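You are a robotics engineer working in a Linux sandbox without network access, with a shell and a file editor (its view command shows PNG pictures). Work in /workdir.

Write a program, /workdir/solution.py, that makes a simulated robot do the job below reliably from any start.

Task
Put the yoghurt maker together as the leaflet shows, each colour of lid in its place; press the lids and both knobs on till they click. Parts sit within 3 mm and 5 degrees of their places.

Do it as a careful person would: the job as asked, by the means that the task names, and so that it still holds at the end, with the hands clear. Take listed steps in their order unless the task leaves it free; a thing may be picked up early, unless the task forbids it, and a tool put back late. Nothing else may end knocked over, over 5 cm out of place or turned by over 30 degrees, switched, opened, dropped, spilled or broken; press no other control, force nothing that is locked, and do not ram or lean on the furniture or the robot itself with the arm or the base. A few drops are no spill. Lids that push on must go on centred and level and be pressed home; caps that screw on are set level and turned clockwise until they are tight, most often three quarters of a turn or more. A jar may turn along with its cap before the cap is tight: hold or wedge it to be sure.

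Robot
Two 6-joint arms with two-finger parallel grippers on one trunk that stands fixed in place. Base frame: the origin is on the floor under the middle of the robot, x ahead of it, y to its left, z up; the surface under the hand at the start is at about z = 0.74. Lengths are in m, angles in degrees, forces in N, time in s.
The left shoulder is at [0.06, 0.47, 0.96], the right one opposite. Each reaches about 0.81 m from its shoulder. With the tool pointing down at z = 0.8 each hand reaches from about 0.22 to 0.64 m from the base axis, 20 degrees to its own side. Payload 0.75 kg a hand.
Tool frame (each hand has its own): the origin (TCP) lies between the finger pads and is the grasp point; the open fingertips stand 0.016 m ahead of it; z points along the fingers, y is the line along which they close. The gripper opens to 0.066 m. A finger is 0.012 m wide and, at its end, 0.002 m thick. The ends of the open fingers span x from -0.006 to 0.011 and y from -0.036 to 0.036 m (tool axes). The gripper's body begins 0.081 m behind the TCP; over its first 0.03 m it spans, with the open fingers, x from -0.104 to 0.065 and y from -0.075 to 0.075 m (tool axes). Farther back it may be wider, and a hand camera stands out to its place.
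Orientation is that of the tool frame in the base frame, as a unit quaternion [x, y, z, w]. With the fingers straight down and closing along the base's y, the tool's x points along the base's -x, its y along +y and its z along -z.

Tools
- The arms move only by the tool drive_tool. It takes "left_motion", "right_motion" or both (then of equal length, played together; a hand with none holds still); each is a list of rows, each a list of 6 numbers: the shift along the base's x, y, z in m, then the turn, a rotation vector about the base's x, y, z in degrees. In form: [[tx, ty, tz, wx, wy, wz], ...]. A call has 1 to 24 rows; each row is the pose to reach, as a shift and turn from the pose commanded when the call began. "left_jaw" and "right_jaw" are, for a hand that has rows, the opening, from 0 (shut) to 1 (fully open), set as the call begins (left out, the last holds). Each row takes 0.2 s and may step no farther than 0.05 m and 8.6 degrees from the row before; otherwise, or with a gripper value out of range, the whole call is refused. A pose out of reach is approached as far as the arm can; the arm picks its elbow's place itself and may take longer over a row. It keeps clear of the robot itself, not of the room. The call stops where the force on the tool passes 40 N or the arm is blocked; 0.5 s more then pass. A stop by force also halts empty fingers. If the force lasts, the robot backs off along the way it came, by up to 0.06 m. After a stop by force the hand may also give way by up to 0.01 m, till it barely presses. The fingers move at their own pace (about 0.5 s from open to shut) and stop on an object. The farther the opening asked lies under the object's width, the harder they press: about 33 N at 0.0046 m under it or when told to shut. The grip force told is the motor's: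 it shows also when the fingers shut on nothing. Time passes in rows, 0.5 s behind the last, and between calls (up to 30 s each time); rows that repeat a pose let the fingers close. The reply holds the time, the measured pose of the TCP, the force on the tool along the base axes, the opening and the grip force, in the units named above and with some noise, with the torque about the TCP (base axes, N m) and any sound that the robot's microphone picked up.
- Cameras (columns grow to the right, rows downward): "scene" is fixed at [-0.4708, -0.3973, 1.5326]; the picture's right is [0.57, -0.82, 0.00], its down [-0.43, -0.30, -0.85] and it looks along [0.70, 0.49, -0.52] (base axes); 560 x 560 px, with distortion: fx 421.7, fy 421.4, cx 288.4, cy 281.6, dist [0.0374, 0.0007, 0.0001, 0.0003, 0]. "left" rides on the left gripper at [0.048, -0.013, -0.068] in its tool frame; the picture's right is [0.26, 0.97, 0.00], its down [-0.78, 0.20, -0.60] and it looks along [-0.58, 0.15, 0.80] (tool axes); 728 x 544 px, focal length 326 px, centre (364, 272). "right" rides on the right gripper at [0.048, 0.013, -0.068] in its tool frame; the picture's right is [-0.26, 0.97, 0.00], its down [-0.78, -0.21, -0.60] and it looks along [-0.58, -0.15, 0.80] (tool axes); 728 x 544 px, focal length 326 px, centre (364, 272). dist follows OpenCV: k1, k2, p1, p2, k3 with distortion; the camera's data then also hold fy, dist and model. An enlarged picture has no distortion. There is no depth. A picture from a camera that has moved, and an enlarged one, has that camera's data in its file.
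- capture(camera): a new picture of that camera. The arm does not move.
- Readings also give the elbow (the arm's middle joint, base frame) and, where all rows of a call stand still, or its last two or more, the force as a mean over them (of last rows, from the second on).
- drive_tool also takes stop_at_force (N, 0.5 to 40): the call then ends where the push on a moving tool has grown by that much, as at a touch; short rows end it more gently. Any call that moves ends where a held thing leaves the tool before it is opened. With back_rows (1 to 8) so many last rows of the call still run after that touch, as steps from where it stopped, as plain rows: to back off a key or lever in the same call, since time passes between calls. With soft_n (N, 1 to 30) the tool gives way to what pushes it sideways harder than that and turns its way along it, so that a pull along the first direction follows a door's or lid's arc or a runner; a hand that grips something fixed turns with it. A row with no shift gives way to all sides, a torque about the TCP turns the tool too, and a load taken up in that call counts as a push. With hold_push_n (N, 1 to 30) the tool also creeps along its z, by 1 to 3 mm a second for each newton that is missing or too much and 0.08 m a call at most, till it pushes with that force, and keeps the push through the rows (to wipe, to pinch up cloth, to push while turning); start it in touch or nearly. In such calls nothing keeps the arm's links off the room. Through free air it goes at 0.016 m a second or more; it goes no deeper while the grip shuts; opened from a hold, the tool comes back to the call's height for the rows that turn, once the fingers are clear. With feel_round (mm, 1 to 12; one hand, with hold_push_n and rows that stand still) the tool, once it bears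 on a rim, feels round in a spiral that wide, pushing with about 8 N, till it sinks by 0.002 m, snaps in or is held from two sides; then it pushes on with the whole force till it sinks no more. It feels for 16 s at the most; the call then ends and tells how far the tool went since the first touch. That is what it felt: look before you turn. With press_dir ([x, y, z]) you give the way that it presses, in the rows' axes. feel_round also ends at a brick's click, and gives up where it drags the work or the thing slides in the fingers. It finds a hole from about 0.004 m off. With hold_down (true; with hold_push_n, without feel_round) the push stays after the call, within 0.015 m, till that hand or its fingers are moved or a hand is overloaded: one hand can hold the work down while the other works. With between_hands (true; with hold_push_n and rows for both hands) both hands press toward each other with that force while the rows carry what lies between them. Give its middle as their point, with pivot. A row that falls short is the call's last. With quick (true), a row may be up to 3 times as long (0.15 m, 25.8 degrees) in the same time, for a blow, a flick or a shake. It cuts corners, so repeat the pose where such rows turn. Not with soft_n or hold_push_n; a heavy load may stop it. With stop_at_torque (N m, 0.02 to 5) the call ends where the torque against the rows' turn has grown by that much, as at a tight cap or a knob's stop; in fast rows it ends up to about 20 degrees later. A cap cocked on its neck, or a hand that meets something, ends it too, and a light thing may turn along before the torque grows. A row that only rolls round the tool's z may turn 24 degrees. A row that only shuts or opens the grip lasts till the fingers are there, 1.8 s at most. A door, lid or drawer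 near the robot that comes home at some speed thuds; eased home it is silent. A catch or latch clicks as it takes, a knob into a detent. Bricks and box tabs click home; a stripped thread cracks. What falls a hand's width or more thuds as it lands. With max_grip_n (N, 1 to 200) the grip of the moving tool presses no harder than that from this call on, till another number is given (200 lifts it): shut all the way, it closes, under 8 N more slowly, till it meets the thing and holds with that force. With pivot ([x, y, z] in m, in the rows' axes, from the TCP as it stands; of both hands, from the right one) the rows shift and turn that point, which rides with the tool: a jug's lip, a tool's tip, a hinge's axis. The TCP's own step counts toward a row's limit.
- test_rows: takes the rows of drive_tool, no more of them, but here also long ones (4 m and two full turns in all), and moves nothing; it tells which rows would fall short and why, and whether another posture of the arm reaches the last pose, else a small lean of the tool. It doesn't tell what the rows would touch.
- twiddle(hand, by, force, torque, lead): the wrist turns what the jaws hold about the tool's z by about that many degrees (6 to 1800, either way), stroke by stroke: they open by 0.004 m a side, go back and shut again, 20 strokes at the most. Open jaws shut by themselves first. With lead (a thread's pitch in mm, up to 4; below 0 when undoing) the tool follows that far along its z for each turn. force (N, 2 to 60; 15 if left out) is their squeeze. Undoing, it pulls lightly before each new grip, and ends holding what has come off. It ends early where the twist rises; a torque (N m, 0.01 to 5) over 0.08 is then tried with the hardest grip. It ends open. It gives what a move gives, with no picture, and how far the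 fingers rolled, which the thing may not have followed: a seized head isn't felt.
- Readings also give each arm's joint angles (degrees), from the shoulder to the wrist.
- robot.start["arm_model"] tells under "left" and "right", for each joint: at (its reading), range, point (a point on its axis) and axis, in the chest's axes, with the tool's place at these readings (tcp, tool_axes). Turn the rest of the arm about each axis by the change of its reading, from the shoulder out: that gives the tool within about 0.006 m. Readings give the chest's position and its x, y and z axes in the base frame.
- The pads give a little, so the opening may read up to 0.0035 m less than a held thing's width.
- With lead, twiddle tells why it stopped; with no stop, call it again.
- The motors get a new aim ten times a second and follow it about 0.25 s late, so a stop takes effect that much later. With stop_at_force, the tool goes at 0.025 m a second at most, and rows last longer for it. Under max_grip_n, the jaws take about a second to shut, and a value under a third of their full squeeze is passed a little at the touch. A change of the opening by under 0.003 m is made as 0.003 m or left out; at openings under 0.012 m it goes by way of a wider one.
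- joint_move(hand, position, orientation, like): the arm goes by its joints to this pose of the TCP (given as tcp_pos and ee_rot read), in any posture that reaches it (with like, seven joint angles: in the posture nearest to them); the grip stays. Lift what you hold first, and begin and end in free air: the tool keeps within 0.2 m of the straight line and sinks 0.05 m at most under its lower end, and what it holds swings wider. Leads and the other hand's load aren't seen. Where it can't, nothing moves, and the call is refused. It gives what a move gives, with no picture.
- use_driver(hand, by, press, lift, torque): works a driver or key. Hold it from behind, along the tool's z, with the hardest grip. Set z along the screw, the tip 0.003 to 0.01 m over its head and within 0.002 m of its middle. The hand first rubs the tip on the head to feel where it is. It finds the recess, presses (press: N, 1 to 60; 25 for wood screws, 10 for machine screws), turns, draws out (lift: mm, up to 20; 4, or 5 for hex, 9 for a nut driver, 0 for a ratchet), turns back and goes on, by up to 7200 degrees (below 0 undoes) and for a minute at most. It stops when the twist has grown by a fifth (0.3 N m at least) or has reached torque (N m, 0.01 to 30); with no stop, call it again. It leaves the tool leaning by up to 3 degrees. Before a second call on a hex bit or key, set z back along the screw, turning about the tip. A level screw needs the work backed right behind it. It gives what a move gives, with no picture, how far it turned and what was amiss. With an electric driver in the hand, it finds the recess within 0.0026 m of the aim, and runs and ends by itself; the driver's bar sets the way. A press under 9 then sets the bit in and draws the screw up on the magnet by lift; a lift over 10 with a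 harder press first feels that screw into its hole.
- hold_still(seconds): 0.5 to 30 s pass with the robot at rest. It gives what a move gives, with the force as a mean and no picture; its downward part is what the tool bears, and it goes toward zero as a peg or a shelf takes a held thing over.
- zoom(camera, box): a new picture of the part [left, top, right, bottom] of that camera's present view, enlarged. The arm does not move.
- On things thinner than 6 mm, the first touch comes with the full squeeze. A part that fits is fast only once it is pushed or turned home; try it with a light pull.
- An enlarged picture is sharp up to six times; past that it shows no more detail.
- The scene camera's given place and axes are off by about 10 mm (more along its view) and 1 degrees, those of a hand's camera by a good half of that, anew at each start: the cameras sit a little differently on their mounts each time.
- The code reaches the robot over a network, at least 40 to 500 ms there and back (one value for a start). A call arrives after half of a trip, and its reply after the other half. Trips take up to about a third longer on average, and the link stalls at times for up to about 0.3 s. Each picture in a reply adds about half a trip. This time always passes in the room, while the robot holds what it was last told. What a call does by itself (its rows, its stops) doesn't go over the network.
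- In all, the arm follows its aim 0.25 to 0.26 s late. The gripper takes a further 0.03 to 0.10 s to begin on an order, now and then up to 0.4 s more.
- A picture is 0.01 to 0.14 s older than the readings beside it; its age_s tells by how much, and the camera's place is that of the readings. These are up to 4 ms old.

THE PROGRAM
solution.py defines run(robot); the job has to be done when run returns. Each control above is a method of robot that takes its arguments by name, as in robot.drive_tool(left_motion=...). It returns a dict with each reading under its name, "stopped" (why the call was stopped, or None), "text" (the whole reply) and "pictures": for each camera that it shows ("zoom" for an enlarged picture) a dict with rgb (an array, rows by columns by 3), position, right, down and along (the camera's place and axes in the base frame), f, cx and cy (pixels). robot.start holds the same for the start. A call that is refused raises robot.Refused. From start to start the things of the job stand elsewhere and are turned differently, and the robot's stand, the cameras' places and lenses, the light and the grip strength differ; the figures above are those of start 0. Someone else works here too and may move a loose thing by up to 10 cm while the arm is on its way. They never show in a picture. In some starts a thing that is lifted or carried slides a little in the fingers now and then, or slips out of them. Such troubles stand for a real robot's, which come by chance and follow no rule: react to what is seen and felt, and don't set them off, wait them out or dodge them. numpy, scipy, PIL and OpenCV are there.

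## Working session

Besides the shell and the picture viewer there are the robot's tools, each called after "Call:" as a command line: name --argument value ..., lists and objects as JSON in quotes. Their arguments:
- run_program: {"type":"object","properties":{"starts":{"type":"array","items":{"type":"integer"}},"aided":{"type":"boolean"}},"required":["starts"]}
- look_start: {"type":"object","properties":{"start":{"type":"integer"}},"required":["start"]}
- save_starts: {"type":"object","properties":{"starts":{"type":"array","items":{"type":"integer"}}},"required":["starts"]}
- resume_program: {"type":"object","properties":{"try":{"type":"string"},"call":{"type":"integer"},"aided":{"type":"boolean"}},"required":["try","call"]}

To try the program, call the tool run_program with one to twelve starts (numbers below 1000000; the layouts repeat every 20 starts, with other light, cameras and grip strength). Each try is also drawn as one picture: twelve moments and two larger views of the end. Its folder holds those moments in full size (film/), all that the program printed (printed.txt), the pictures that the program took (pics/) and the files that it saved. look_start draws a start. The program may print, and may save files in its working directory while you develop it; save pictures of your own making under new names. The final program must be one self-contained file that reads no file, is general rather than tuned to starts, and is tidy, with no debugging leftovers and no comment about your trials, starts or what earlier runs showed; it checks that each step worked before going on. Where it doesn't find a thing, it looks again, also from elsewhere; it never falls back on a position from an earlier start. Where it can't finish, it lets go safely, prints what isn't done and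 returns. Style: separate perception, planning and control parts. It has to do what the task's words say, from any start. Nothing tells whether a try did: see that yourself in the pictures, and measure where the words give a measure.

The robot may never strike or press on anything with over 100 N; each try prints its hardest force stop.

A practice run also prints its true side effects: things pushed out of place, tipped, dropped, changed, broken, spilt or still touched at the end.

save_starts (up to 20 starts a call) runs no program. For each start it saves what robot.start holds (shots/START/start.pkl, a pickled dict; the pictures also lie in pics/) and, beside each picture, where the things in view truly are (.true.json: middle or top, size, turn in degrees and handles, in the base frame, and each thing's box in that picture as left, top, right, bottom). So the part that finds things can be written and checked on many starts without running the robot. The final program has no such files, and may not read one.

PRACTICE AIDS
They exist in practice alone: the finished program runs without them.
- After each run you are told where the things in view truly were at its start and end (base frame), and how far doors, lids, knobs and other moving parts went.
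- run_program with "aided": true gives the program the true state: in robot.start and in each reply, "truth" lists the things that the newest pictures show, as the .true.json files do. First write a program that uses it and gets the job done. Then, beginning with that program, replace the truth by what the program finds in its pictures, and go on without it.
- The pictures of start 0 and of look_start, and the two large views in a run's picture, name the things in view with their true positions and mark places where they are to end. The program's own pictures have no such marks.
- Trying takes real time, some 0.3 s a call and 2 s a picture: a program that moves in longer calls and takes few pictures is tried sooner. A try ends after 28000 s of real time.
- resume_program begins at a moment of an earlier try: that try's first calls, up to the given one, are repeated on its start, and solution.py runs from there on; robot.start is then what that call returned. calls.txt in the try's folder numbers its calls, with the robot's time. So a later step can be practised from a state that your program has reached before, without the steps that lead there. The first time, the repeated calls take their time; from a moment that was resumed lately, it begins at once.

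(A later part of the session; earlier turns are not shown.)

```bash
cd /workdir && cat src/33_find_parts.py src/35_calibration.py src/40_world.py
```

```text
# ---------------------------------------------------------------------------
# Perception: the loose parts and the bare table.
# ---------------------------------------------------------------------------


@dataclass(eq=False)
class Part:
    kind: Kind
    pose: np.ndarray
    colour: str

    @property
    def foot(self):
        return self.pose[:3, 3]

    def is_like(self, other):
        return ((self.kind, self.colour) == (other.kind, other.colour)
                and length(flat(self.foot - other.foot)) < 5 * MM)


def tint_at(view, points):
    return np.median(tint_of(view.look_up(view.lab, view.project(points))), axis=0)


def nearest_colour(tint, colours):
    return min(colours, key=lambda colour: length(tint - TINTS[colour]))


def colour_of(view, kind, pose, screens=()):
    """Which of its kind's colours the part at this pose shows; None if it shows none of them."""
    if kind is DOME:
        return kind.colours[0]
    bands = [(0.3, 1), (0.6, 1)]
    if kind is JAR:     # its glaze looks grey where it is seen at a slant
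        bands = [(0.81, 1), (0.77, 0.9), (0.77, 0.8)] if is_upright(pose) else [(1, 0.3), (1, 0.6)]
    points = carry(pose, np.vstack([r * kind.radius * CIRCLE + z * kind.height * UP
                                    for r, z in bands]))
    seen = view.shows(view.project(points))
    for shape, place in [(kind.shape, pose), *screens]:
        back = inverse(place)
        seen &= ~shape.hides(carry(back, view.eye), carry(back, points), -0.5 * MM)
    if seen.sum() < 6:
        return None
    colour = nearest_colour(tint_at(view, points[seen]), [*kind.colours, *TINTS])
    return colour if colour in kind.colours else None


def read_plan(views, leaflet):
    """The colour of the lid for each socket, as most pictures of the leaflet show it, or None."""
    patches = np.array([lid + 8.2 * MM * CIRCLE for lid in PLAN_LIDS])    # clear of the knob
    twists = freedom(carry(leaflet, PLAN_CENTRE), leaflet[:3, 3], [2 * MM, 2 * MM, 0],
                     [0, 0, 1 * DEG], leaflet[:3, :3])
    readings = Counter()
    for view in views:
        if view.shows(view.project(carry(leaflet, patches))).all():
            fit = EdgeFitter(view, PLAN, leaflet, twists, spacing=3).fit(1)
            if fit.good(0.4, 40):
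                paper = tint_at(view, carry(fit.pose, PLAN_CENTRE + 45 * MM * CIRCLE))
                inks = [tint_at(view, carry(fit.pose, patch)) - paper for patch in patches]
                readings[tuple(nearest_colour(TINTS["white"] + ink / PRINT_STRENGTH, LID.colours)
                               for ink in inks)] += 1
    dbg('plan',dict(readings))
    return next((colours for colours, count in readings.items()
                 if count > max(1, readings.total() / 2)), None)


def fit_standing(view, kind, foot, doubt, screens=(), tries=1):
    """Fit of a part that stands upright within about `doubt` of this foot."""
    twists = freedom(foot, foot, [doubt, doubt, 3.5 * MM])
    return EdgeFitter(view, kind.shape, standing(foot), twists, screens, spacing=4).fit(tries, 120)


def fit_lying(view, kind, expected, doubt, screens):
    """Fit of a part that lies on its side within about `doubt` of this pose."""
    twists = freedom(carry(expected, kind.height / 2 * UP), expected[:3, 3],
                     [3.5 * MM, doubt, doubt], [7 * DEG, 5 * DEG, 0], expected[:3, :3])
    return EdgeFitter(view, kind.shape, expected, twists, screens, spacing=4).fit(2)


def either_way(kind, pose):
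    """The pose of a lying part, and that of one in its place with the ends exchanged."""
    return pose, pose @ pose_of(kind.height * UP, turn([np.pi, 0, 0]))


def fit_loose(view, part, screens):
    """Fit of a loose part about where it was last seen."""
    if is_upright(part.pose):
        return fit_standing(view, part.kind, part.foot, 3 * MM, screens, tries=2)
    return max((fit_lying(view, part.kind, way, 4 * MM, screens)
                for way in either_way(part.kind, part.pose)), key=Fit.worth)


def fit_held(view, kind, held, doubt):
    """Fit of a part that lies in the fingers about as expected; `doubt` widens the search."""
    expected = view.tool @ held
    twists = freedom(carry(view.tool, PINCH), expected[:3, 3],
                     [2.5 * MM * doubt, 0.7 * MM, 2.5 * MM * doubt],
                     [1 * DEG, 4 * DEG * doubt, 0], view.tool[:3, :3])
    return EdgeFitter(view, kind.shape, expected, twists).fit(2 * doubt)


def fit_seated(view, kind, home, screens):
    """Fit of a part that may sit a little high, askew or off the middle of its seat."""
    twists = freedom(home, home, [1.5 * MM, 1.5 * MM, 2 * MM], [2 * DEG, 2 * DEG, 0])
    return EdgeFitter(view, kind.shape, standing(home), twists, screens, spacing=3).fit(2)


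def fit_in_play(view, kind, home, screens):
    """Fit of a part that is known to be in its seat, within the play that it has there."""
    twists = freedom(home, home, [kind.play, kind.play, 0.3 * MM])
    return EdgeFitter(view, kind.shape, standing(home), twists, screens, spacing=3).fit(1)


def fit_perched(view, kind, home, screens):
    """Fit of a part that stands on the mouth of its seat."""
    mouth = home + 0.8 * kind.lead * UP
    twists = freedom(mouth, mouth, [3 * MM, 3 * MM, 2 * MM], [4 * DEG, 4 * DEG, 0])
    return EdgeFitter(view, kind.shape, standing(mouth), twists, screens, spacing=3).fit(4)


def sighting(view, kind, foot):
    """The fit and colour of the part that a picture shows near this foot, or None."""
    if not view.shows(view.project(foot + kind.height * UP), border=20):
        return None
    fit = fit_standing(view, kind, foot, 2.5 * MM)
    return (fit, colour_of(view, kind, fit.pose)) if fit.good(0.4, 20) else None


def part_from(kind, sightings):
    """How well the sightings bear out a part, and the part."""
    colours = [colour for _, colour in sightings]
    colour = max(colours, key=colours.count, default=None)
    if colour is None:
        return 0, None
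    fits = [fit for fit, seen in sightings if seen == colour]
    weights = [np.linalg.inv(4 * fit.spread[:3, :3] + MM ** 2 * np.eye(3)) for fit in fits]
    foot = np.linalg.solve(sum(weights), sum(w @ f.pose[:3, 3] for w, f in zip(weights, fits)))
    return max(map(Fit.worth, fits)), Part(kind, standing(foot), colour)


def find_parts(views, wanted, is_free, doubted, least):
    """The parts standing in the pictures with at least this worth. `wanted` lists the kind and
    colour of each that is sought, `is_free` tells whether a point of the table may hold one, and
    a find that is like a `doubted` part is worth less."""
    places = []
    for kind in dict.fromkeys(kind for kind, _ in wanted):
        count = sum(sought is kind for sought, _ in wanted) + 4
        feet = [foot for foot in ring_centres(views, kind.rim, TRAY - 2 * MM, 30) if is_free(foot)]
        places += [(kind, foot) for foot in feet[:count]]
    by_view = [[sighting(view, *place) for place in places] for view in views]
    candidates = [part_from(kind, list(filter(None, sightings)))
                  for (kind, _), sightings in zip(places, zip(*by_view))]
    candidates = [(worth - 0.12 * sum(map(part.is_like, doubted)), part)
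                  for worth, part in candidates if part]
    wanted, parts = list(wanted), []
    for worth, part in sorted(candidates, key=lambda candidate: -candidate[0]):
        if worth > least and (part.kind, part.colour) in wanted and all(
                length(flat(part.foot - other.foot)) > 0.8 * (part.kind.radius + other.kind.radius)
                for other in parts):
            dbg('part',part.kind.name,part.colour,part.foot/MM,worth)
            wanted.remove((part.kind, part.colour))
            parts.append(part)
    return parts


def find_fallen(views, kind, is_free, screens):
    """The parts of this kind that lie on their sides, the surest first."""
    found = []
    bars = [bar for bar in bar_middles(views, kind, TRAY - 2 * MM, 20) if is_free(bar[0])]
    for middle, heading in bars[:4]:
        seeing = [view for view in views if view.shows(view.project(middle), border=10)]
        seeing = sorted(seeing, key=lambda view: length(view.eye - middle))[:6]
        pose = lying(middle - kind.height / 2 * level(heading), heading)
        ways = [[fit_lying(view, kind, way, 4 * MM, screens) for view in seeing]
                for way in either_way(kind, pose)]
        dbg('bar',middle/MM,heading/DEG,[[(round(f.support,2),f.matched) for f in w] for w in ways])
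        fits = max(ways, key=lambda fits: sum(map(Fit.worth, fits)))
        fits = [fit for view, fit in zip(seeing, fits)
                if fit.worth() > 0.55 and colour_of(view, kind, fit.pose, screens)]
        if fits:
            found.append(max(fits, key=Fit.worth))
    return [Part(kind, fit.pose, kind.colours[0]) for fit in sorted(found, key=Fit.worth)[::-1]]


def bare_spots(views, feet, radius=0.033):
    """Points of the table between the things at `feet` that show nothing but the table."""
    def planes():
        return (Overhead(view, TABLE) for view in views)

    grid = Overhead.GRID
    samples = np.vstack([tint_of(plane.lab[plane.seen][::200]) for plane in planes()])
    vivid = samples[np.linalg.norm(samples - TINTS["white"], axis=1) > 0.2]
    table = np.median(vivid, axis=0)
    bare = np.any([plane.seen & (np.linalg.norm(tint_of(plane.lab) - table, axis=2) < 0.12)
                   for plane in planes()], axis=0)
    room = cv2.distanceTransform(bare.astype(np.uint8), cv2.DIST_L2, 5) * Overhead.CELL
    outline = cv2.convexHull(np.array([foot[:2] for foot in feet], np.float32))
    return [np.r_[point, TABLE] for point in grid[::10, ::10][room[::10, ::10] > radius]
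            if cv2.pointPolygonTest(outline, point.tolist(), True) > -0.04]


# ---------------------------------------------------------------------------
# Perception: learning the arms' errors from pictures of the base.
# ---------------------------------------------------------------------------


def whitening(spread, shift, angle):
    """Matrix that scales a pose's error to standard deviations, given a floor to its spread."""
    floor = np.diag(np.repeat([shift, angle], 3) ** 2)
    return np.linalg.inv(np.linalg.cholesky(spread + floor))


class Calibration:
    """Joint estimate of both arms' errors and of the places where the base has stood."""

    LIKELY_STAND = np.array([0.1, 0.1, 0.3 * MM, 30 * DEG])

    def __init__(self, models):
        self.models = list(models)
        self.stands = []
        self.sightings = []
        self.lenses = {}
        self.values = np.zeros(len(self.models) * len(ArmModel.LIKELY))
        self.spread = np.eye(len(self.values))

    def apply(self, values):
        """Sets the models' errors; gives the base's pose at each stand."""
        errors, moves = np.split(values, [len(self.models) * len(ArmModel.LIKELY)])
        for model, error in zip(self.models, errors.reshape(len(self.models), -1)):
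            model.errors = error * ArmModel.LIKELY
        return [twisted(stand, np.r_[move[:3], 0, 0, move[3]], stand[:3, 3])
                for stand, move in zip(self.stands, moves.reshape(-1, 4) * self.LIKELY_STAND)]

    def base(self):
        return self.apply(self.values)[-1]

    def misses(self, values):
        stands, misses = self.apply(values), [values]
        for model, joints, seen, stand, scale in self.sightings:
            miss = scale @ difference(model.camera(joints) @ seen, stands[stand])
            misses.append(miss / (1 + (miss @ miss / 30) ** 2) ** 0.2)
        for model, (lens, scale) in self.lenses.items():
            misses.append(scale @ difference(model.lens() @ inverse(lens), np.eye(4)))
        return np.concatenate(misses)

    def solve(self):
        result = least_squares(self.misses, self.values, method="lm")
        self.values = result.x
        self.spread = np.linalg.inv(result.jac.T @ result.jac)
        self.apply(self.values)

    def add_fingers(self, model, lens, fit):
        self.lenses[model] = (lens, whitening(4 * fit.spread, 0.3 * MM, 0.4 * DEG))
        self.solve()

    def add_stand(self, pose):
        self.stands.append(on_table(pose))
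        self.values = np.r_[self.values, np.zeros(4)]

    def add_sighting(self, model, joints, view, fit):
        self.sightings.append((model, joints, inverse(view.camera) @ fit.pose, len(self.stands) - 1,
                               whitening(4 * fit.spread, 0.3 * MM, 0.1 * DEG)))
        self.solve()

    def doubts(self, model, joints):
        """Twists, one standard deviation each, by which the base may seem out of place in a
        picture taken with these joint angles."""
        base, camera = self.base(), model.camera(joints)
        twists = []
        for step in np.linalg.cholesky(self.spread).T * 0.01:
            other = self.apply(self.values + step)[-1]
            twists.append(difference(camera @ inverse(model.camera(joints)) @ other, base) * 100)
        self.apply(self.values)
        return np.transpose(twists)


# ---------------------------------------------------------------------------
# Planning: what is known of the table, and how a hand keeps clear of it.
# ---------------------------------------------------------------------------

STAND_FRONT, STAND_TOP = 0.19, 0.84     # the robot's own stand, which overlooks the table


@dataclass(eq=False)
class Seat:
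    """A place in the finished maker, in the base's frame."""

    name: str
    kind: Kind
    place: np.ndarray
    colour: str             # for a lid, None until the leaflet is read
    under: "Seat" = None    # the seat whose part bears this one
    filled: bool = False


class World:
    """The base, the leaflet, the loose parts, and the seats with what is fitted in them."""

    def __init__(self):
        self.base = None
        self.leaflet = None
        self.loose = []
        self.deserted = []      # parts as they were thought to stand where none was found
        self.snags = deque(maxlen=6)    # points at which a fingertip was held up
        self.spots = []         # points of the table and the tray on which a part stands firmly
        self.timer = Seat("timer knob", TIMER_KNOB, SHAFT, "black")
        self.jars = [Seat(f"jar {k + 1}", JAR, socket, "terracotta")
                     for k, socket in enumerate(SOCKETS)]
        self.lids = [Seat(f"lid of {jar.name}", LID, jar.place + JAR_SHOULDER * UP, None, jar)
                     for jar in self.jars]
        self.dome = Seat("dome", DOME, DOME_SEAT, "clear")
        self.handle = Seat("dome knob", DOME_KNOB, DOME_SEAT + DOME_TOP * UP, "green", self.dome)
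        self.steps = [[self.timer], self.jars, self.lids, [self.dome], [self.handle]]
        self.seats = [seat for step in self.steps for seat in step]

    def foot_of(self, seat):
        return carry(self.base, seat.place)

    def aim_for(self, seat):
        """The point to look at so as to see the seat and much of the base."""
        return carry(self.base, seat.place * [0.4, 0.4, 1])

    def offset(self, seat, pose):
        """How far the top of a part with this pose lies from where it belongs in the seat."""
        top = seat.kind.rim[1] * UP
        return carry(pose, top) - self.foot_of(seat) - top

    def sits(self, seat, pose):
        offset = self.offset(seat, pose)
        return length(flat(offset)) < 3.5 * MM and offset[2] < 2 * MM and tilt_of(pose) < 5 * DEG

    def next_seats(self):
        """The empty seats of the first step that is not finished."""
        empty = ([seat for seat in step if not seat.filled] for step in self.steps)
        return next(filter(None, empty), [])

    def wanted(self):
        """Kind and colour of each part that is not fitted yet."""
        return [(seat.kind, seat.colour) for seat in self.seats if not seat.filled]

    def maker(self, without=None):
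        """Shape of the base with what is fitted to it."""
        fitted = [seat for seat in self.seats if seat.filled and seat is not without]
        return sum((seat.kind.shape.at(seat.place) for seat in fitted), EMPTY_BASE)

    def screens(self, without=None):
        """Shapes and poses of the things that may hide a part."""
        return ([(part.kind.shape, part.pose) for part in self.loose if part is not without]
                + [(self.maker(without), self.base)])

    def drums(self, without=None):
        """Upright cylinders round everything but one part or seat: x, y, radius and top."""
        bodies = [(part.pose, part.kind) for part in self.loose if part is not without]
        bodies += [(standing(self.foot_of(seat)), seat.kind) for seat in self.seats
                   if seat.filled and seat is not without]
        drums = [(x, y, 2 * MM, z) for x, y, z in self.snags]
        for pose, kind in bodies:
            if is_upright(pose):
                top = pose[2, 3] + (DOME_TOP if kind is DOME else kind.height)
                drums.append((*pose[:2, 3], kind.radius, top))
            else:
                axis = carry(pose, np.outer([0.2, 0.5, 0.8], kind.height * UP))
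                drums += [(x, y, 1.1 * kind.radius, z + kind.radius) for x, y, z in axis]
        if self.base is not None:
            drums.append((*self.base[:2, 3], BASE_RADIUS, TABLE + DOME_SEAT[2]))
            drums.append((*self.base[:2, 3], LIP[0] + 1 * MM, TABLE + LIP[1]))
            for side in (-1, 1):
                corner = carry(self.base, SHAFT + [0, side * 22 * MM, 0])
                drums.append((*corner[:2], 32 * MM, corner[2]))
        return np.reshape(drums, (-1, 4))

    def add_spot(self, spot):
        if all(length(flat(spot - other)) > 0.02 for other in self.spots):
            self.spots.append(spot.copy())

    def room_at(self, spot, kind, without=None):
        """The gap that would be left round a part standing on this spot."""
        drums = self.drums(without)
        return (np.linalg.norm(drums[:, :2] - spot[:2], axis=1) - drums[:, 2]).min() - kind.radius

    def clearance(self, points, without=None):
        """Distance of each point from the nearest thing in the room, the table aside."""
        gaps = np.hypot(np.maximum(points[..., 0] - STAND_FRONT, 0),
                        np.maximum(points[..., 2] - STAND_TOP, 0))
        for x, y, radius, top in self.drums(without):
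            beside = np.hypot(points[..., 0] - x, points[..., 1] - y) - radius
            gaps = np.minimum(gaps, np.hypot(np.maximum(beside, 0),
                                             np.maximum(points[..., 2] - top, 0)))
        if self.leaflet is not None:
            up, left, out = np.moveaxis(carry(inverse(self.leaflet), points), -1, 0)
            beyond = [up - LEAFLET_SIZE[0], np.abs(left) - LEAFLET_SIZE[1] / 2, out]
            gaps = np.minimum(gaps, np.linalg.norm(np.maximum(beyond, 0), axis=0))
        return gaps

    def hand_gaps(self, poses, opening, without=None):
        """The clearance of each point of a hand at each of a stack of poses."""
        local = hand_points(opening)
        points = local @ np.swapaxes(poses[..., :3, :3], -1, -2) + poses[..., None, :3, 3]
        over_table = np.where(local[:, 2] < -20 * MM, np.maximum(points[..., 2] - TRAY, 0), np.inf)
        return np.minimum(self.clearance(points, without), over_table)

    def is_free(self, point):
        """Whether a point of the table lies outside the maker and in front of the leaflet."""
        if length(flat(point - self.base[:3, 3])) < BASE_RADIUS + 0.01:
            return False
        up, left, out = carry(inverse(self.leaflet), point)
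        return out > 0 or abs(left) > LEAFLET_SIZE[1] / 2

    def may_hold_jar(self, point):
        """Whether a jar that is not found yet may lie at this point."""
        return self.is_free(point) and all(length(flat(point - part.foot)) > 1.5 * JAR.radius
                                           for part in self.loose if part.kind is JAR)

    def travel_height(self):
        """The height at which things pass over all that stands on the table."""
        return max(self.drums()[:, 3].max(initial=0), TRAY + JAR.height) + 0.02
```

```bash
cd /workdir && cat src/45_plan.py src/47_righting.py src/60_arm.py
```

```text
# ---------------------------------------------------------------------------
# Planning: where to look from, and how to come at a part or a seat.
# ---------------------------------------------------------------------------

SIGHT = unit(np.array([-0.3, 0, 0.95]))     # the camera's freest line of sight, in tool axes
TILTS = np.arange(0, 49, 4) * DEG
SWINGS = np.arange(-84, 85, 12) * DEG
RELAY_COST = 1.0
AWKWARD_COST = 3.0                          # of a grasp with the wrist nearly straight


def viewpoint(model, world, target, distance, swing=0.0, slant=20 * DEG, roll=0.0):
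    """A pose from which the camera sees the target, as near as can be to the one described: the
    line of sight slants from the vertical, and swings from the arm's own heading."""
    changes = np.array([(farther, lower) for farther in np.arange(0, 0.2, 0.02)
                        for lower in np.arange(-20, 45, 5) * DEG])
    changes = changes[np.argsort(np.hypot(changes[:, 0] / 0.1, changes[:, 1] / (20 * DEG)))]
    poses = []
    for farther, lower in changes:
        rotation = (tool_rotation(model.heading_to(target) + swing, slant + lower - 18 * DEG)
                    @ turn(roll * SIGHT))
        reach = model.lens()[:3, 3] + (distance + farther) * SIGHT
        poses.append(pose_of(target - rotation @ reach, rotation))
    poses = np.array(poses)
    good = ((poses[:, 2, 3] > world.travel_height() + 0.045) & model.reaches(poses)
            & (world.hand_gaps(poses, FULL_OPENING).min(-1) > 0.04))
    return poses[good][0] if good.any() else None


def overlook(model, world, above, target, height=0.19):
    """A pose turned like `above`, and no lower, from which the camera sees the target."""
    eye = (above @ model.lens())[:3, 3]
    sight = above[:3, :3] @ SIGHT
    rise = max(target[2] + height * -sight[2] - eye[2], 0)
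    shift = target + sight * (eye[2] + rise - target[2]) / sight[2] - eye
    inward = -level(model.heading_to(above[:3, 3]))
    poses = np.array([shifted(above, share * shift + back * inward)
                      for share in (1, 0.7, 0.4, 0) for back in (0, 0.02, 0.04, 0.06)])
    good = model.reaches(poses) & (world.hand_gaps(poses, FULL_OPENING).min(-1) > 0.015)
    return poses[good][0] if good.any() else above


def rest_pose(model):
    """Beside the work, high and out of the other arm's way."""
    shoulder = model.chain.shoulder
    return pose_of([shoulder[0] + 0.26, 0.87 * shoulder[1], TABLE + 0.24],
                   tool_rotation(-np.sign(shoulder[1]) * 15 * DEG, 0))


def route(model, world, start, goal):
    """The corners of a way over the table to the goal that keeps clear of the leaflet."""
    def drawn_in(pose, by):
        return shifted(pose, -by * level(model.heading_to(pose[:3, 3])))

    def room(corners):
        poses = np.array([between(a, b, share) for a, b in zip([start] + corners, corners)
                          for share in np.linspace(0, 1, 12)])
        return world.hand_gaps(poses, FULL_OPENING).min(-1)

    ways = [[goal]]
    for by in (0.04, 0.08, 0.12, 0.16):
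        ways += [[drawn_in(start, by), goal], [drawn_in(goal, by), goal],
                 [drawn_in(start, by), drawn_in(goal, by), goal]]
    enough = min(0.03, 0.8 * room([goal])[[0, -1]].min())
    return next((way for way in ways if room(way).min() >= enough), None) or max(
        ways, key=lambda way: room(way).min())


def lowest_tip(rotation):
    """The lowest point between the fingertips, in the frame of a tool that is turned so."""
    tips = finger_sections(0)[0, 0] * [1, 0, 1]
    return tips[np.argmin(tips @ rotation[2])]


def grasp_pose(kind, foot, heading, tilt):
    """The tool's pose when it holds an upright part that has its foot here."""
    rotation = tool_rotation(heading, tilt)
    below = rotation[2] @ (PINCH - lowest_tip(rotation))
    return pose_of(foot + (kind.tips + below) * UP - rotation @ PINCH, rotation)


def holding(held, like, foot):
    """The tool's pose, turned much like the given one, with the held part at rest here."""
    part = like @ held
    rotation = turn(aligning(part[:3, 2], resting(part, foot)[:3, 2])) @ like[:3, :3]
    return pose_of(foot - rotation @ held[:3, 3], rotation)


def wide_for(kind):
    """The opening with which the fingers pass a part."""
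    return max(kind.width + 12 * MM, 24 * MM)


def backed(poses, rise):
    """The poses drawn back along their fingers until they are higher by this much."""
    return shifted(poses, poses[..., :3, 2] * rise / poses[..., 2:3, 2])


def sighting_rise(kind):
    """How far over its grasp the hand takes a last look at a part."""
    return kind.height - kind.tips + 0.028


def grasp_costs(model, world, kind, poses, lift, without, fetching):
    """What it costs to hold a part in each of a stack of poses and to lift it from there;
    `fetching` tells that the hand comes down empty."""
    able = model.stretch(poses) < model.REACH[1]
    able[able] = model.reaches(shifted(poses[able], lift * UP))
    rises = np.array([0, 0.5, 1]) * sighting_rise(kind) if fetching else [0]
    gaps = np.min([world.hand_gaps(backed(poses[able], rise), wide_for(kind), without)
                   for rise in rises], axis=0)
    tight = (np.maximum(1 - gaps / (14 * MM), 0) ** 2).sum(-1)
    costs = np.full(able.shape, np.inf)
    costs[able] = np.where(gaps.min(-1, initial=1) > 1.2 * MM,
                           0.15 * tight + AWKWARD_COST * ~model.reaches(poses[able]), np.inf)
    return costs


class Stances:
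    """The best way, for each tilt, in which an arm can hold a part at one place."""

    def __init__(self, model, world, kind, foot, taken=None):
        """`taken` is the part itself, if the hand comes empty to fetch it."""
        heading = model.heading_to(foot)
        poses = np.array([[grasp_pose(kind, foot, heading + swing, tilt) for swing in SWINGS]
                          for tilt in TILTS])
        costs = (SWINGS / (70 * DEG)) ** 2 + grasp_costs(
            model, world, kind, poses, world.travel_height() - foot[2], taken, taken is not None)
        self.costs = costs.min(1)
        self.poses = poses[np.arange(len(TILTS)), costs.argmin(1)]


@dataclass
class Leg:
    """One carry of a part by one arm: to its seat, or to a spot where it changes hands."""

    cost: float
    model: ArmModel
    part: Part
    tilt: int               # index into TILTS; None for a part that lies on its side
    take: np.ndarray
    leave: np.ndarray
    spot: np.ndarray = None


def best_leg(model, part, taking, leaving, spot=None):
    tilting = (TILTS / (25 * DEG)) ** 2 * (1 if spot is None else 0.4)
    costs = taking.costs + leaving.costs + tilting
    best = np.argmin(costs)
    return Leg(costs[best], model, part, best, taking.poses[best], leaving.poses[best], spot)


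def spread_out(spots, apart, count):
    """The first so many of the spots that keep this distance from each other."""
    chosen = []
    for spot in spots:
        if len(chosen) < count and all(length(spot - other) > apart for other in chosen):
            chosen.append(spot)
    return chosen


def relay_spots(models, world, kind):
    """Free spots, apart from each other, that lie well for both arms."""
    def worth(spot):
        far = max(length(flat(spot - model.chain.shoulder)) for model in models)
        return min(world.room_at(spot, kind), 0.035) - max(far, 0.55)

    free = [spot for spot in world.spots if world.room_at(spot, kind) > 0.015]
    return spread_out(sorted(free, key=worth, reverse=True), 0.028, 5)


def plan_leg(models, world, seat):
    """The next carry toward filling the seat, or None if no part can be brought there."""
    kind = seat.kind
    parts = [part for part in world.loose
             if (part.kind, part.colour) == (kind, seat.colour) and is_upright(part.pose)]
    fitting = {model: Stances(model, world, kind, world.foot_of(seat)) for model in models}
    taking = {(model, part): Stances(model, world, kind, part.foot, part)
              for model in models for part in parts}
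    legs = [best_leg(model, part, stances, fitting[model])
            for (model, part), stances in taking.items()]
    if kind is not DOME and min((leg.cost for leg in legs), default=0) > RELAY_COST:
        for spot in relay_spots(models, world, kind):
            relayed = Part(kind, standing(spot), seat.colour)
            there = {model: Stances(model, world, kind, spot, relayed) for model in models}
            onward = min(best_leg(model, relayed, there[model], fitting[model]).cost
                         for model in models)
            for (model, part), stances in taking.items():
                legs.append(best_leg(model, part, stances, there[model], spot))
                legs[-1].cost += onward + RELAY_COST
    return min((leg for leg in legs if leg.cost < np.inf), key=lambda leg: leg.cost, default=None)


def parking_places(world, leg):
    """Poses and spots for setting down the part of a leg that is broken off, the nearest to
    its old place first."""
    kind, old = leg.part.kind, leg.part.foot
    if leg.tilt is None:
        yield leg.leave, leg.spot
    else:
        free = [spot for spot in world.spots if world.room_at(spot, kind) > 6 * MM]
        for spot in spread_out(sorted(free, key=lambda spot: length(spot - old)), 0.04, 20):
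            stances = Stances(leg.model, world, kind, spot)
            if stances.costs[leg.tilt] < np.inf:
                yield stances.poses[leg.tilt], spot
    yield leg.take, old


def next_seat(models, world, seats):
    """Of these seats the one farthest from the arms, since the hand leans over the nearer ones."""
    return max(seats, key=lambda seat: min(length(flat(world.foot_of(seat) - model.chain.shoulder))
                                           for model in models))


# ---------------------------------------------------------------------------
# Planning: standing up a jar that has fallen over.
# ---------------------------------------------------------------------------

HEADINGS = np.arange(0, 360, 20) * DEG
ROLLS = np.arange(-24, 25, 8) * DEG     # of the hand about a lying jar's axis
TURNING_ROOM = 25 * MM      # how much higher a jar is carried when it is to be turned


def side_grip(lean, roll):
    """The tool's pose in the frame of a lying jar that it takes from above. With a lean of
    90 degrees it comes square to the jar; with less, from over its mouth."""
    rotation = tool_rotation(0, lean) @ turn(roll * UP)
    return pose_of(np.array([2, 0, 35]) * MM - rotation @ PINCH, rotation)


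SIDE_GRIPS = np.array([side_grip(lean * DEG, roll)
                       for lean in (40, 52, 70, 90, 115) for roll in (0, np.pi)])


def turning_costs(model, world, jar, places):
    """The tool's poses and their costs for holding the jar, by place and side grip."""
    poses = np.array(places)[:, None] @ SIDE_GRIPS
    lift = world.travel_height() + TURNING_ROOM - places[0][2, 3]
    costs, steep = np.full(poses.shape[:2], np.inf), poses[..., 2, 2] < -0.55
    costs[steep] = grasp_costs(model, world, JAR, poses[steep], lift, jar, not is_upright(places[0]))
    costs[costs >= AWKWARD_COST] = np.inf
    if (able := costs < np.inf).any():
        rolls = model.posture(poses[able])[:, [3, 5]]
        costs[able] += ((rolls / np.radians([70, 150])) ** 2).sum(1)
    return poses, costs


def plan_righting(models, world, jar):
    """The carry that stands the jar up or, where it lies badly for that, lays it down so that a
    second one can. None if there is neither."""
    free = [spot for spot in world.spots if world.room_at(spot, JAR, jar) > 0.02]
    spots = spread_out(sorted(free, key=lambda spot: -min(world.room_at(spot, JAR, jar), 0.06)),
                       0.06, 12)
    stood = [standing(spot, heading) for spot in spots for heading in HEADINGS]
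    laid = [lying(spot + JAR.radius * UP - JAR.height / 2 * level(heading), heading)
            for spot in spots for heading in HEADINGS]
    if not spots:
        return None
    rolled = [jar.pose @ standing(0, roll) for roll in ROLLS]
    taking, standing_up = ({model: turning_costs(model, world, jar, places) for model in models}
                           for places in (rolled, stood))

    def best(places, leaving, onward=0):
        legs = []
        for model in models:
            takes = taking[model][1] + (ROLLS[:, None] / (30 * DEG)) ** 2
            costs = takes.min(0) + leaving[model][1] + onward
            place, grip = np.unravel_index(costs.argmin(), costs.shape)
            legs.append(Leg(costs.min(), model, jar, None,
                            taking[model][0][takes[:, grip].argmin(), grip],
                            leaving[model][0][place, grip], places[place][:3, 3]))
        return min(legs, key=lambda leg: leg.cost)

    leg = best(stood, standing_up)
    if leg.cost > 2 * RELAY_COST:
        laying = {model: turning_costs(model, world, jar, laid) for model in models}
        onward = np.hstack([laying[model][1] + standing_up[model][1].min(0) for model in models])
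        leg = min(leg, best(laid, laying, onward.min(1, keepdims=True) + RELAY_COST),
                  key=lambda leg: leg.cost)
    return leg if leg.cost < np.inf else None


def righting_leg(models, world):
    """The next carry toward standing up a fallen jar, or None."""
    legs = (plan_righting(models, world, part) for part in world.loose if not is_upright(part.pose))
    return next(filter(None, legs), None)


# ---------------------------------------------------------------------------
# Control: one arm, moved by true poses.
# ---------------------------------------------------------------------------


class Failure(Exception):
    """A step that cannot be done."""


class Trouble(Exception):
    """Things are not as they were last seen, or a move has gone amiss."""


class Arm:
    """Moves a hand along true poses, making up for the friction in its soft joints."""

    # A joint sticks while its command lies within SLACK of where it is, less SAG.
    SLACK = np.array([0.25, 0.65, 0.5, 0.2, 0.2, 0.2]) * DEG
    SAG = np.array([0, 1.0, 0.6, 0, 0, 0]) * DEG
    STIFFNESS = np.array([77, 260, 280, 55, 76, 50])    # N m a radian
    SHOULDER, WRIST = [1], [3, 4]
    MOST_ROWS = 24

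    def __init__(self, robot, side):
        self.robot, self.side = robot, side
        self.model = ArmModel(robot.start, side)
        self.slack = np.zeros(6)
        self.fingers_known = False
        self.sounds = ""
        self.held = None        # the pose, in the tool's frame, of the part between the fingers
        self.note(robot.start)

    def note(self, reply):
        self.reply = reply
        self.sounds += str(reply.get("heard", ""))
        self.opening = reply[f"{self.side}_opening"]
        self.joints = self.model.chain.solve(
            tool_reading(reply, self.side), np.radians(reply[f"{self.side}_joint angles"])[JOINTS])

    @property
    def pose(self):
        return self.model.tool(self.joints)

    def call(self, rows, opening=None, **options):
        """One call of drive_tool; the rows are twists in m and radians."""
        if opening is not None:
            options[f"{self.side}_jaw"] = float(np.clip(opening / FULL_OPENING, 0, 1))
        options[f"{self.side}_motion"] = (np.array(rows) / np.repeat([1, DEG], 3)).tolist()
        self.note(self.robot.drive_tool(**options))

    def drive(self, path, torques=0.0, **options):
        """Drives through joint angles, one set a row, with the torques on top. A joint that is to
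        stand still is told the middle of its slack. Tells whether the arm was not stopped."""
        joints, slack, commands = self.joints, self.slack, []
        for target in path:
            step, joints = target - joints, target
            slack = np.clip(slack + 4 * step, -self.SLACK, self.SLACK) * (np.abs(step) > 1e-5)
            commands.append(joints - self.SAG + slack)
        forward = self.model.chain.forward
        self.call(difference(forward(np.array(commands) + torques / self.STIFFNESS),
                             forward(self.joints - self.SAG + self.slack)), **options)
        self.slack = np.clip(slack + joints - self.joints, -self.SLACK, self.SLACK) * (slack != 0)
        return not self.reply["stopped"]

    def path(self, goals, pace):
        """Joint angles along straight lines through the goals, easing off at each; `pace` is the
        longest step of a row. A wide turn follows the joints, lest one run into its stop."""
        model, path, start = self.model, [self.joints], self.pose
        for goal in goals:
            twist, first = difference(goal, start), path[-1]
            wide = length(twist[3:]) > 70 * DEG and model.reaches(goal[None])[0]
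            swing = model.posture(goal[None])[0] - first if wide else twist[3:]
            count = int(1.5 * max(length(twist[:3]) / pace, length(swing) / (6 * DEG))) + 1
            for share in np.arange(1, count + 1) / count:
                eased = share ** 2 * (3 - 2 * share)
                pose = between(start, goal, eased)
                if wide:
                    pose[:3, :3] = model.tool(first + eased * swing)[:3, :3]
                path.append(model.joints_for(pose, path[-1]))
            start = goal
        return path[1:]

    def move(self, *goals, pace=0.03, rest=0, **options):
        """Moves through the goals, and waits `rest` rows. Tells whether it was not stopped."""
        path = self.path(goals, pace)
        path, stalls = np.array(path + path[-1:] * rest), 0
        while len(path):
            rows = np.array_split(path, -(-len(path) // self.MOST_ROWS))[0]
            if not self.drive(rows, **options):
                return False
            gaps = np.linalg.norm((self.model.tool(rows) - self.pose)[:, :3, 3], axis=1)
            short = "out of reach" in self.reply["text"] and gaps[-1] > 15 * MM
            stalls += short
            if stalls > 3:
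                raise Trouble(f"the {self.side} arm falls short of its way")
            path = path[gaps.argmin() if short else len(rows):]
        return True

    def rise(self, point, height):
        """Goes straight up until a point of the tool is at this height, unless it is there."""
        missing = height - carry(self.pose, point)[2]
        if missing > 3 * MM:
            self.move(shifted(self.pose, missing * UP))

    def turned(self, which, point, target):
        """Joint angles, changed in these joints alone, that bring a point of the tool to the
        target; with a single joint, to its height."""
        joints, axes = self.joints.copy(), slice(3 - len(which), 3)
        for _ in range(2):
            miss = target - carry(self.model.tool(joints), point)
            joints[which] += np.linalg.solve(self.model.levers(joints, point)[which, axes].T,
                                             miss[axes])
        return joints

    def dip(self, point, height):
        """Brings a point of the tool to this height by the shoulder alone, whose arc is true
        however the other joints stick."""
        self.drive(np.linspace(self.joints, self.turned(self.SHOULDER, point, height * UP), 3)[1:])

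    def aim(self, point, target, within, fallback):
        """Turns the wrist till a dip would bring the point to the target. Where the wrist alone
        cannot do it, the whole arm first goes to the pose `fallback`."""
        for allowed in np.linspace(within, within + 0.7 * MM, 14):
            low = self.turned(self.SHOULDER, point, target)
            if length(carry(self.model.tool(low), point) - target) < allowed:
                return True
            joints = self.turned(self.SHOULDER + self.WRIST, point, target)
            joints[self.SHOULDER] = self.joints[self.SHOULDER]
            if np.abs(joints - self.joints).max() < 1.5 * DEG:
                self.drive([joints])
            else:
                self.move(fallback, pace=0.01)
        return False

    def settle(self, goal, point, within):
        """Nudges till a point of the tool is where the goal has it, and tells whether it is."""
        target = carry(goal, point)
        for _ in range(4):
            if not self.aim(point, target, within, goal):
                break
            high = carry(self.pose, point)[2] - target[2]
            if abs(high) > within:
                self.dip(point, target[2])
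                if carry(self.pose, point)[2] - target[2] > max(0.8 * high, 3.5 * MM):
                    break
            if np.abs(carry(self.pose, point) - target).max() < within:
                return True
        return False

    def press(self, goal, point, force):
        """Goes to the goal, pushes straight down at a point of the tool, and lets up again.
        A command that merely lay deeper would push outward as much as down."""
        path = self.path([goal], 0.006)
        shares = [0] * len(path) + [0.2, 0.4, 0.6, 0.8, 1, 1, 1, 1, 0.6, 0.3, 0]
        torques = np.outer(shares, self.model.levers(path[-1], point) @ (-force * UP))
        self.drive(path + path[-1:] * (len(shares) - len(path)), torques)

    def set_opening(self, opening):
        self.call(np.zeros((1, 6)), opening)

    def picture(self):
        """A new picture of the hand's camera, and the joint angles at which it was taken."""
        picture = self.robot.capture(camera=self.side)["pictures"][self.side]
        reading = camera_reading(picture) @ inverse(self.model.mount)
        return picture, self.model.chain.solve(reading, self.joints)

    def view(self, picture, joints):
        view = View(picture, self.model.camera(joints))
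        view.tool = self.model.tool(joints)
        view.covered = finger_mask(view, view.tool, self.opening, 4 if self.fingers_known else 25)
        return view

    def look(self):
        return self.view(*self.picture())
```

```bash
cd /workdir && cat src/70_survey.py
```

```text
# ---------------------------------------------------------------------------
# Control: looking round.
# ---------------------------------------------------------------------------


class Surveyor:
    """Moves the hands' cameras about to learn the arms' errors and where things are."""

    # Distance, swing, slant and roll of the views of the base from which an arm is calibrated.
    TOUR = [(0.28, 0, 25, 0), (0.24, 25, 35, -15), (0.20, 20, 15, 20), (0.18, 0, 5, 0),
            (0.20, -25, 20, -15), (0.22, -20, 45, 20), (0.20, 5, 48, -5), (0.17, 0, 28, 0)]
    # The points of the table at which each camera is aimed to see all that its arm can reach.
    AIMS = {"left": [(0.46, 0.08), (0.34, 0.16), (0.42, 0.34), (0.56, 0.30)],
            "right": [(0.33, -0.08), (0.48, -0.12), (0.62, -0.18), (0.66, -0.33), (0.48, -0.29),
                      (0.33, -0.26)]}
    # Swing, slant and distance of each round of such views, and the least worth of a find.
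    ROUNDS = [(0, 20, 0.28, 0.45), (25, 10, 0.24, 0.45), (-25, 30, 0.3, 0.38)]

    def __init__(self, robot, world):
        self.robot, self.world = robot, world
        self.arms = [Arm(robot, side) for side in ("left", "right")]
        self.calibration = Calibration(arm.model for arm in self.arms)
        self.active = None

    def use(self, arm):
        """Gives the table to this arm."""
        if self.active not in (None, arm):
            self.rest(self.active)
        self.active = arm

    def nearest_first(self):
        return sorted(self.arms, key=lambda arm: arm is not self.active)

    def travel(self, arm, goal, *onward, **options):
        """Takes a hand over the table to the goal, and straight on from there."""
        corners = route(arm.model, self.world, arm.pose, goal)
        return arm.move(*corners, *onward, pace=0.042, **options)

    def rest(self, arm):
        self.travel(arm, rest_pose(arm.model))

    def look_at(self, arm, target, distance, *angles):
        """A picture of the target and its joint angles, or None if the arm can't get a view."""
        pose = viewpoint(arm.model, self.world, target, distance, *angles)
        if pose is None or arm.held is not None:
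            return None
        self.use(arm)
        self.travel(arm, pose, rest=2, opening=FULL_OPENING)
        return arm.picture()

    def calibrate(self):
        """Learns both arms' errors from the base; gives the pictures that were taken."""
        for arm in self.arms:
            self.rest(arm)
            self.learn_fingers(arm)
        shots = [(arm, shot) for arm in self.arms for shot in self.tour(arm)]
        return [arm.view(*shot) for arm, shot in shots]

    def read_leaflet(self, views):
        """Finds the leaflet behind the base and reads from it where each colour of lid goes;
        takes more pictures where these do not show it."""
        world = self.world
        for arm, swing in product(self.nearest_first(), (0, 20, -20)):
            fit = find_leaflet(views, flat(world.base[:3, 3]) + [0.16, 0, TABLE])
            dbg('leaflet',fit.support,fit.matched,fit.pose[:3,3]/MM,bearing(fit.pose[:3,0])/DEG)
            if fit.good(0.4, 100):
                world.leaflet = fit.pose
                if colours := read_plan(views, fit.pose):
                    for seat, colour in zip(world.lids, colours):
                        seat.colour = colour
                    return
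            shots = [self.look_at(arm, carry(world.leaflet, PLAN_CENTRE), distance, swing * DEG,
                                  45 * DEG) for distance in (0.28, 0.22)]
            views = views + [arm.view(*shot) for shot in shots if shot]
        raise Failure("the leaflet could not be read")

    def find_box(self):
        """Settles which of the bowl's six like sides bears the control box."""
        for sixth in (0, 0, 1, -1, 2, -2, 3):
            base = self.world.base @ standing(0, sixth * 60 * DEG)
            for arm in self.arms[::-1]:
                shot = self.look_at(arm, carry(base, SHAFT), 0.18, 0, 30 * DEG)
                if shot and shows_box(arm.view(*shot), base):
                    self.world.base = base
                    return
        raise Failure("the control box was not found")

    def track_base(self, view, screens=(), without=None):
        """Follows a small move of the base, and tells whether the picture showed it."""
        fit = fit_base(view, self.world.maker(without), self.world.base, screens)
        dbg('base',fit.support,fit.matched,difference(fit.pose,self.world.base)/np.repeat([MM,DEG],3))
        if fit.good(0.4, 60):
            self.world.base = on_table(fit.pose)
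        return fit.good(0.4, 60)

    def base_is_gone(self, view, screens=()):
        """Whether a picture that was taken for another end shows the base's place without it."""
        world = self.world
        screens = [*screens, *((part.kind.shape, part.pose) for part in world.loose)]
        fit = fit_base(view, world.maker(), world.base, screens)
        dbg('mind',fit.support,fit.matched)
        return fit.refuted()

    def find_base_again(self):
        world = self.world
        for distance, swing in ((0.26, 0), (0.32, 20), (0.32, -20)):
            for arm in self.nearest_first():
                shot = self.look_at(arm, world.base[:3, 3] + 0.04 * UP, distance, swing * DEG)
                if shot is None:
                    continue
                view = arm.view(*shot)
                if self.track_base(view):
                    return
                fit = find_base(view, world.maker(), (2 * MM, 0.5 * DEG))
                if fit and fit.good(0.45, 200):
                    world.base = on_table(fit.pose)
                    return self.find_box()
        raise Failure("the base was not found again")

    def inspect(self, arm, seat):
        """The pose of the part that lies in or on this seat, or None if no picture shows one."""
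        world, sightings = self.world, []
        stances = [overlook(arm.model, world, arm.pose, world.aim_for(seat))] + [
            viewpoint(arm.model, world, world.foot_of(seat), 0.18, swing * DEG, slant * DEG)
            for swing, slant in ((0, 35), (25, 20), (-25, 20))]
        for stance in (stance for stance in stances if stance is not None):
            self.travel(arm, stance, rest=2, opening=FULL_OPENING)
            view = arm.look()
            self.track_base(view, without=seat)
            screens = world.screens(seat)
            for method in (fit_seated, fit_perched):
                fit = method(view, seat.kind, world.foot_of(seat), screens)
                colour = colour_of(view, seat.kind, fit.pose, screens)
                dbg('seated' if method is fit_seated else 'perched',arm.sounds,fit.support,fit.matched,world.offset(seat,fit.pose)/MM,tilt_of(fit.pose)/DEG,colour,world.sits(seat,fit.pose))
                if fit.good(0.5, 20) and colour == seat.colour:
                    if world.sits(seat, fit.pose):
                        return fit.pose
                    sightings.append(fit)
        return max(sightings, key=lambda fit: fit.support).pose if sightings else None

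    def survey(self, *hints):
        """Finds the loose parts and the bare spots of the table, with a closer eye on the hinted
        points; looks again from other angles while a part is missing."""
        world, views = self.world, []
        for swing, slant, distance, least in self.ROUNDS:
            for arm in self.nearest_first():
                shots = [self.look_at(arm, np.r_[aim, TRAY], distance, swing * DEG, slant * DEG)
                         for aim in [*(hint[:2] for hint in hints), *self.AIMS[arm.side]]]
                views += [arm.view(*shot) for shot in shots if shot]
            world.loose = find_parts(views, world.wanted(), world.is_free, world.deserted, least)
            jars = sum(part.kind is JAR for part in world.loose)
            if missing := sum(kind is JAR for kind, _ in world.wanted()) - jars:
                world.loose += find_fallen(views, JAR, world.may_hold_jar, world.screens())[:missing]
            if len(world.loose) == len(world.wanted()):
                break
        if not world.spots:
            feet = [part.foot for part in world.loose] + [world.foot_of(world.timer)]
            world.spots = bare_spots(views, feet)
            dbg('spots',len(world.spots))

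    def learn_fingers(self, arm):
        lens, fit = find_fingers(self.robot.start["pictures"][arm.side], arm.model.mount)
        if not fit.good(0.8) or arm.opening < FULL_OPENING - 1 * MM:
            arm.set_opening(FULL_OPENING)
            lens, fit = find_fingers(arm.picture()[0], arm.model.mount)
        if fit.good(0.7):
            self.calibration.add_fingers(arm.model, lens, fit)
            arm.fingers_known = True

    def tour(self, arm):
        """Looks at the base from all sides; gives the pictures that showed it."""
        shots = []
        for aim in self.AIMS[arm.side] if self.world.base is None else ():
            shot = self.look_at(arm, np.r_[aim, TABLE], 0.32)
            if shot and self.sight_base(arm, *shot):
                shots.append(shot)
                break
        if self.world.base is None:
            raise Failure("the base was not found")
        for distance, *angles in self.TOUR * 2:
            shot = self.look_at(arm, self.world.base[:3, 3] + 0.04 * UP, distance,
                                *np.radians(angles))
            if shot and self.sight_base(arm, *shot):
                shots.append(shot)
            if len(shots) >= len(self.TOUR):
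                break
        if len(shots) < 4:
            raise Failure(f"the {arm.side} camera does not make out the base")
        return shots

    def sight_base(self, arm, picture, joints):
        """Adds a picture of the base to the calibration, and tells whether it showed it."""
        view, calibration, fit = arm.view(picture, joints), self.calibration, None
        if calibration.stands:
            base = calibration.base()
            twists = np.hstack([1.5 * calibration.doubts(arm.model, joints),
                                freedom(view.eye, base[:3, 3], [1 * MM] * 3, [0.3 * DEG] * 3)])
            fit = EdgeFitter(view, EMPTY_BASE, base, twists).fit(3, 500)
            dbg('sight',arm.side,fit.support,fit.matched,fit.strain,difference(fit.pose,base)/np.repeat([MM,DEG],3))
        if fit is None or not fit.good(0.5, 300):
            learnt = sum(sighting[0] is arm.model for sighting in calibration.sightings) > 1
            fit = find_base(view, EMPTY_BASE, (3 * MM, 1 * DEG) if learnt else (10 * MM, 4 * DEG))
            dbg('find_base',fit and (fit.support,fit.matched,fit.pose[:3,3]))
            if fit is None or not fit.good(0.5, 300):
                return False
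            if learnt or not calibration.stands:
                calibration.add_stand(fit.pose)
        calibration.add_sighting(arm.model, joints, view, fit)
        self.world.base = calibration.base()
        self.world.leaflet = pose_of(self.world.base[:3, 3] + [0.11, 0, 0], LEAFLET_LEAN)
        return True
```

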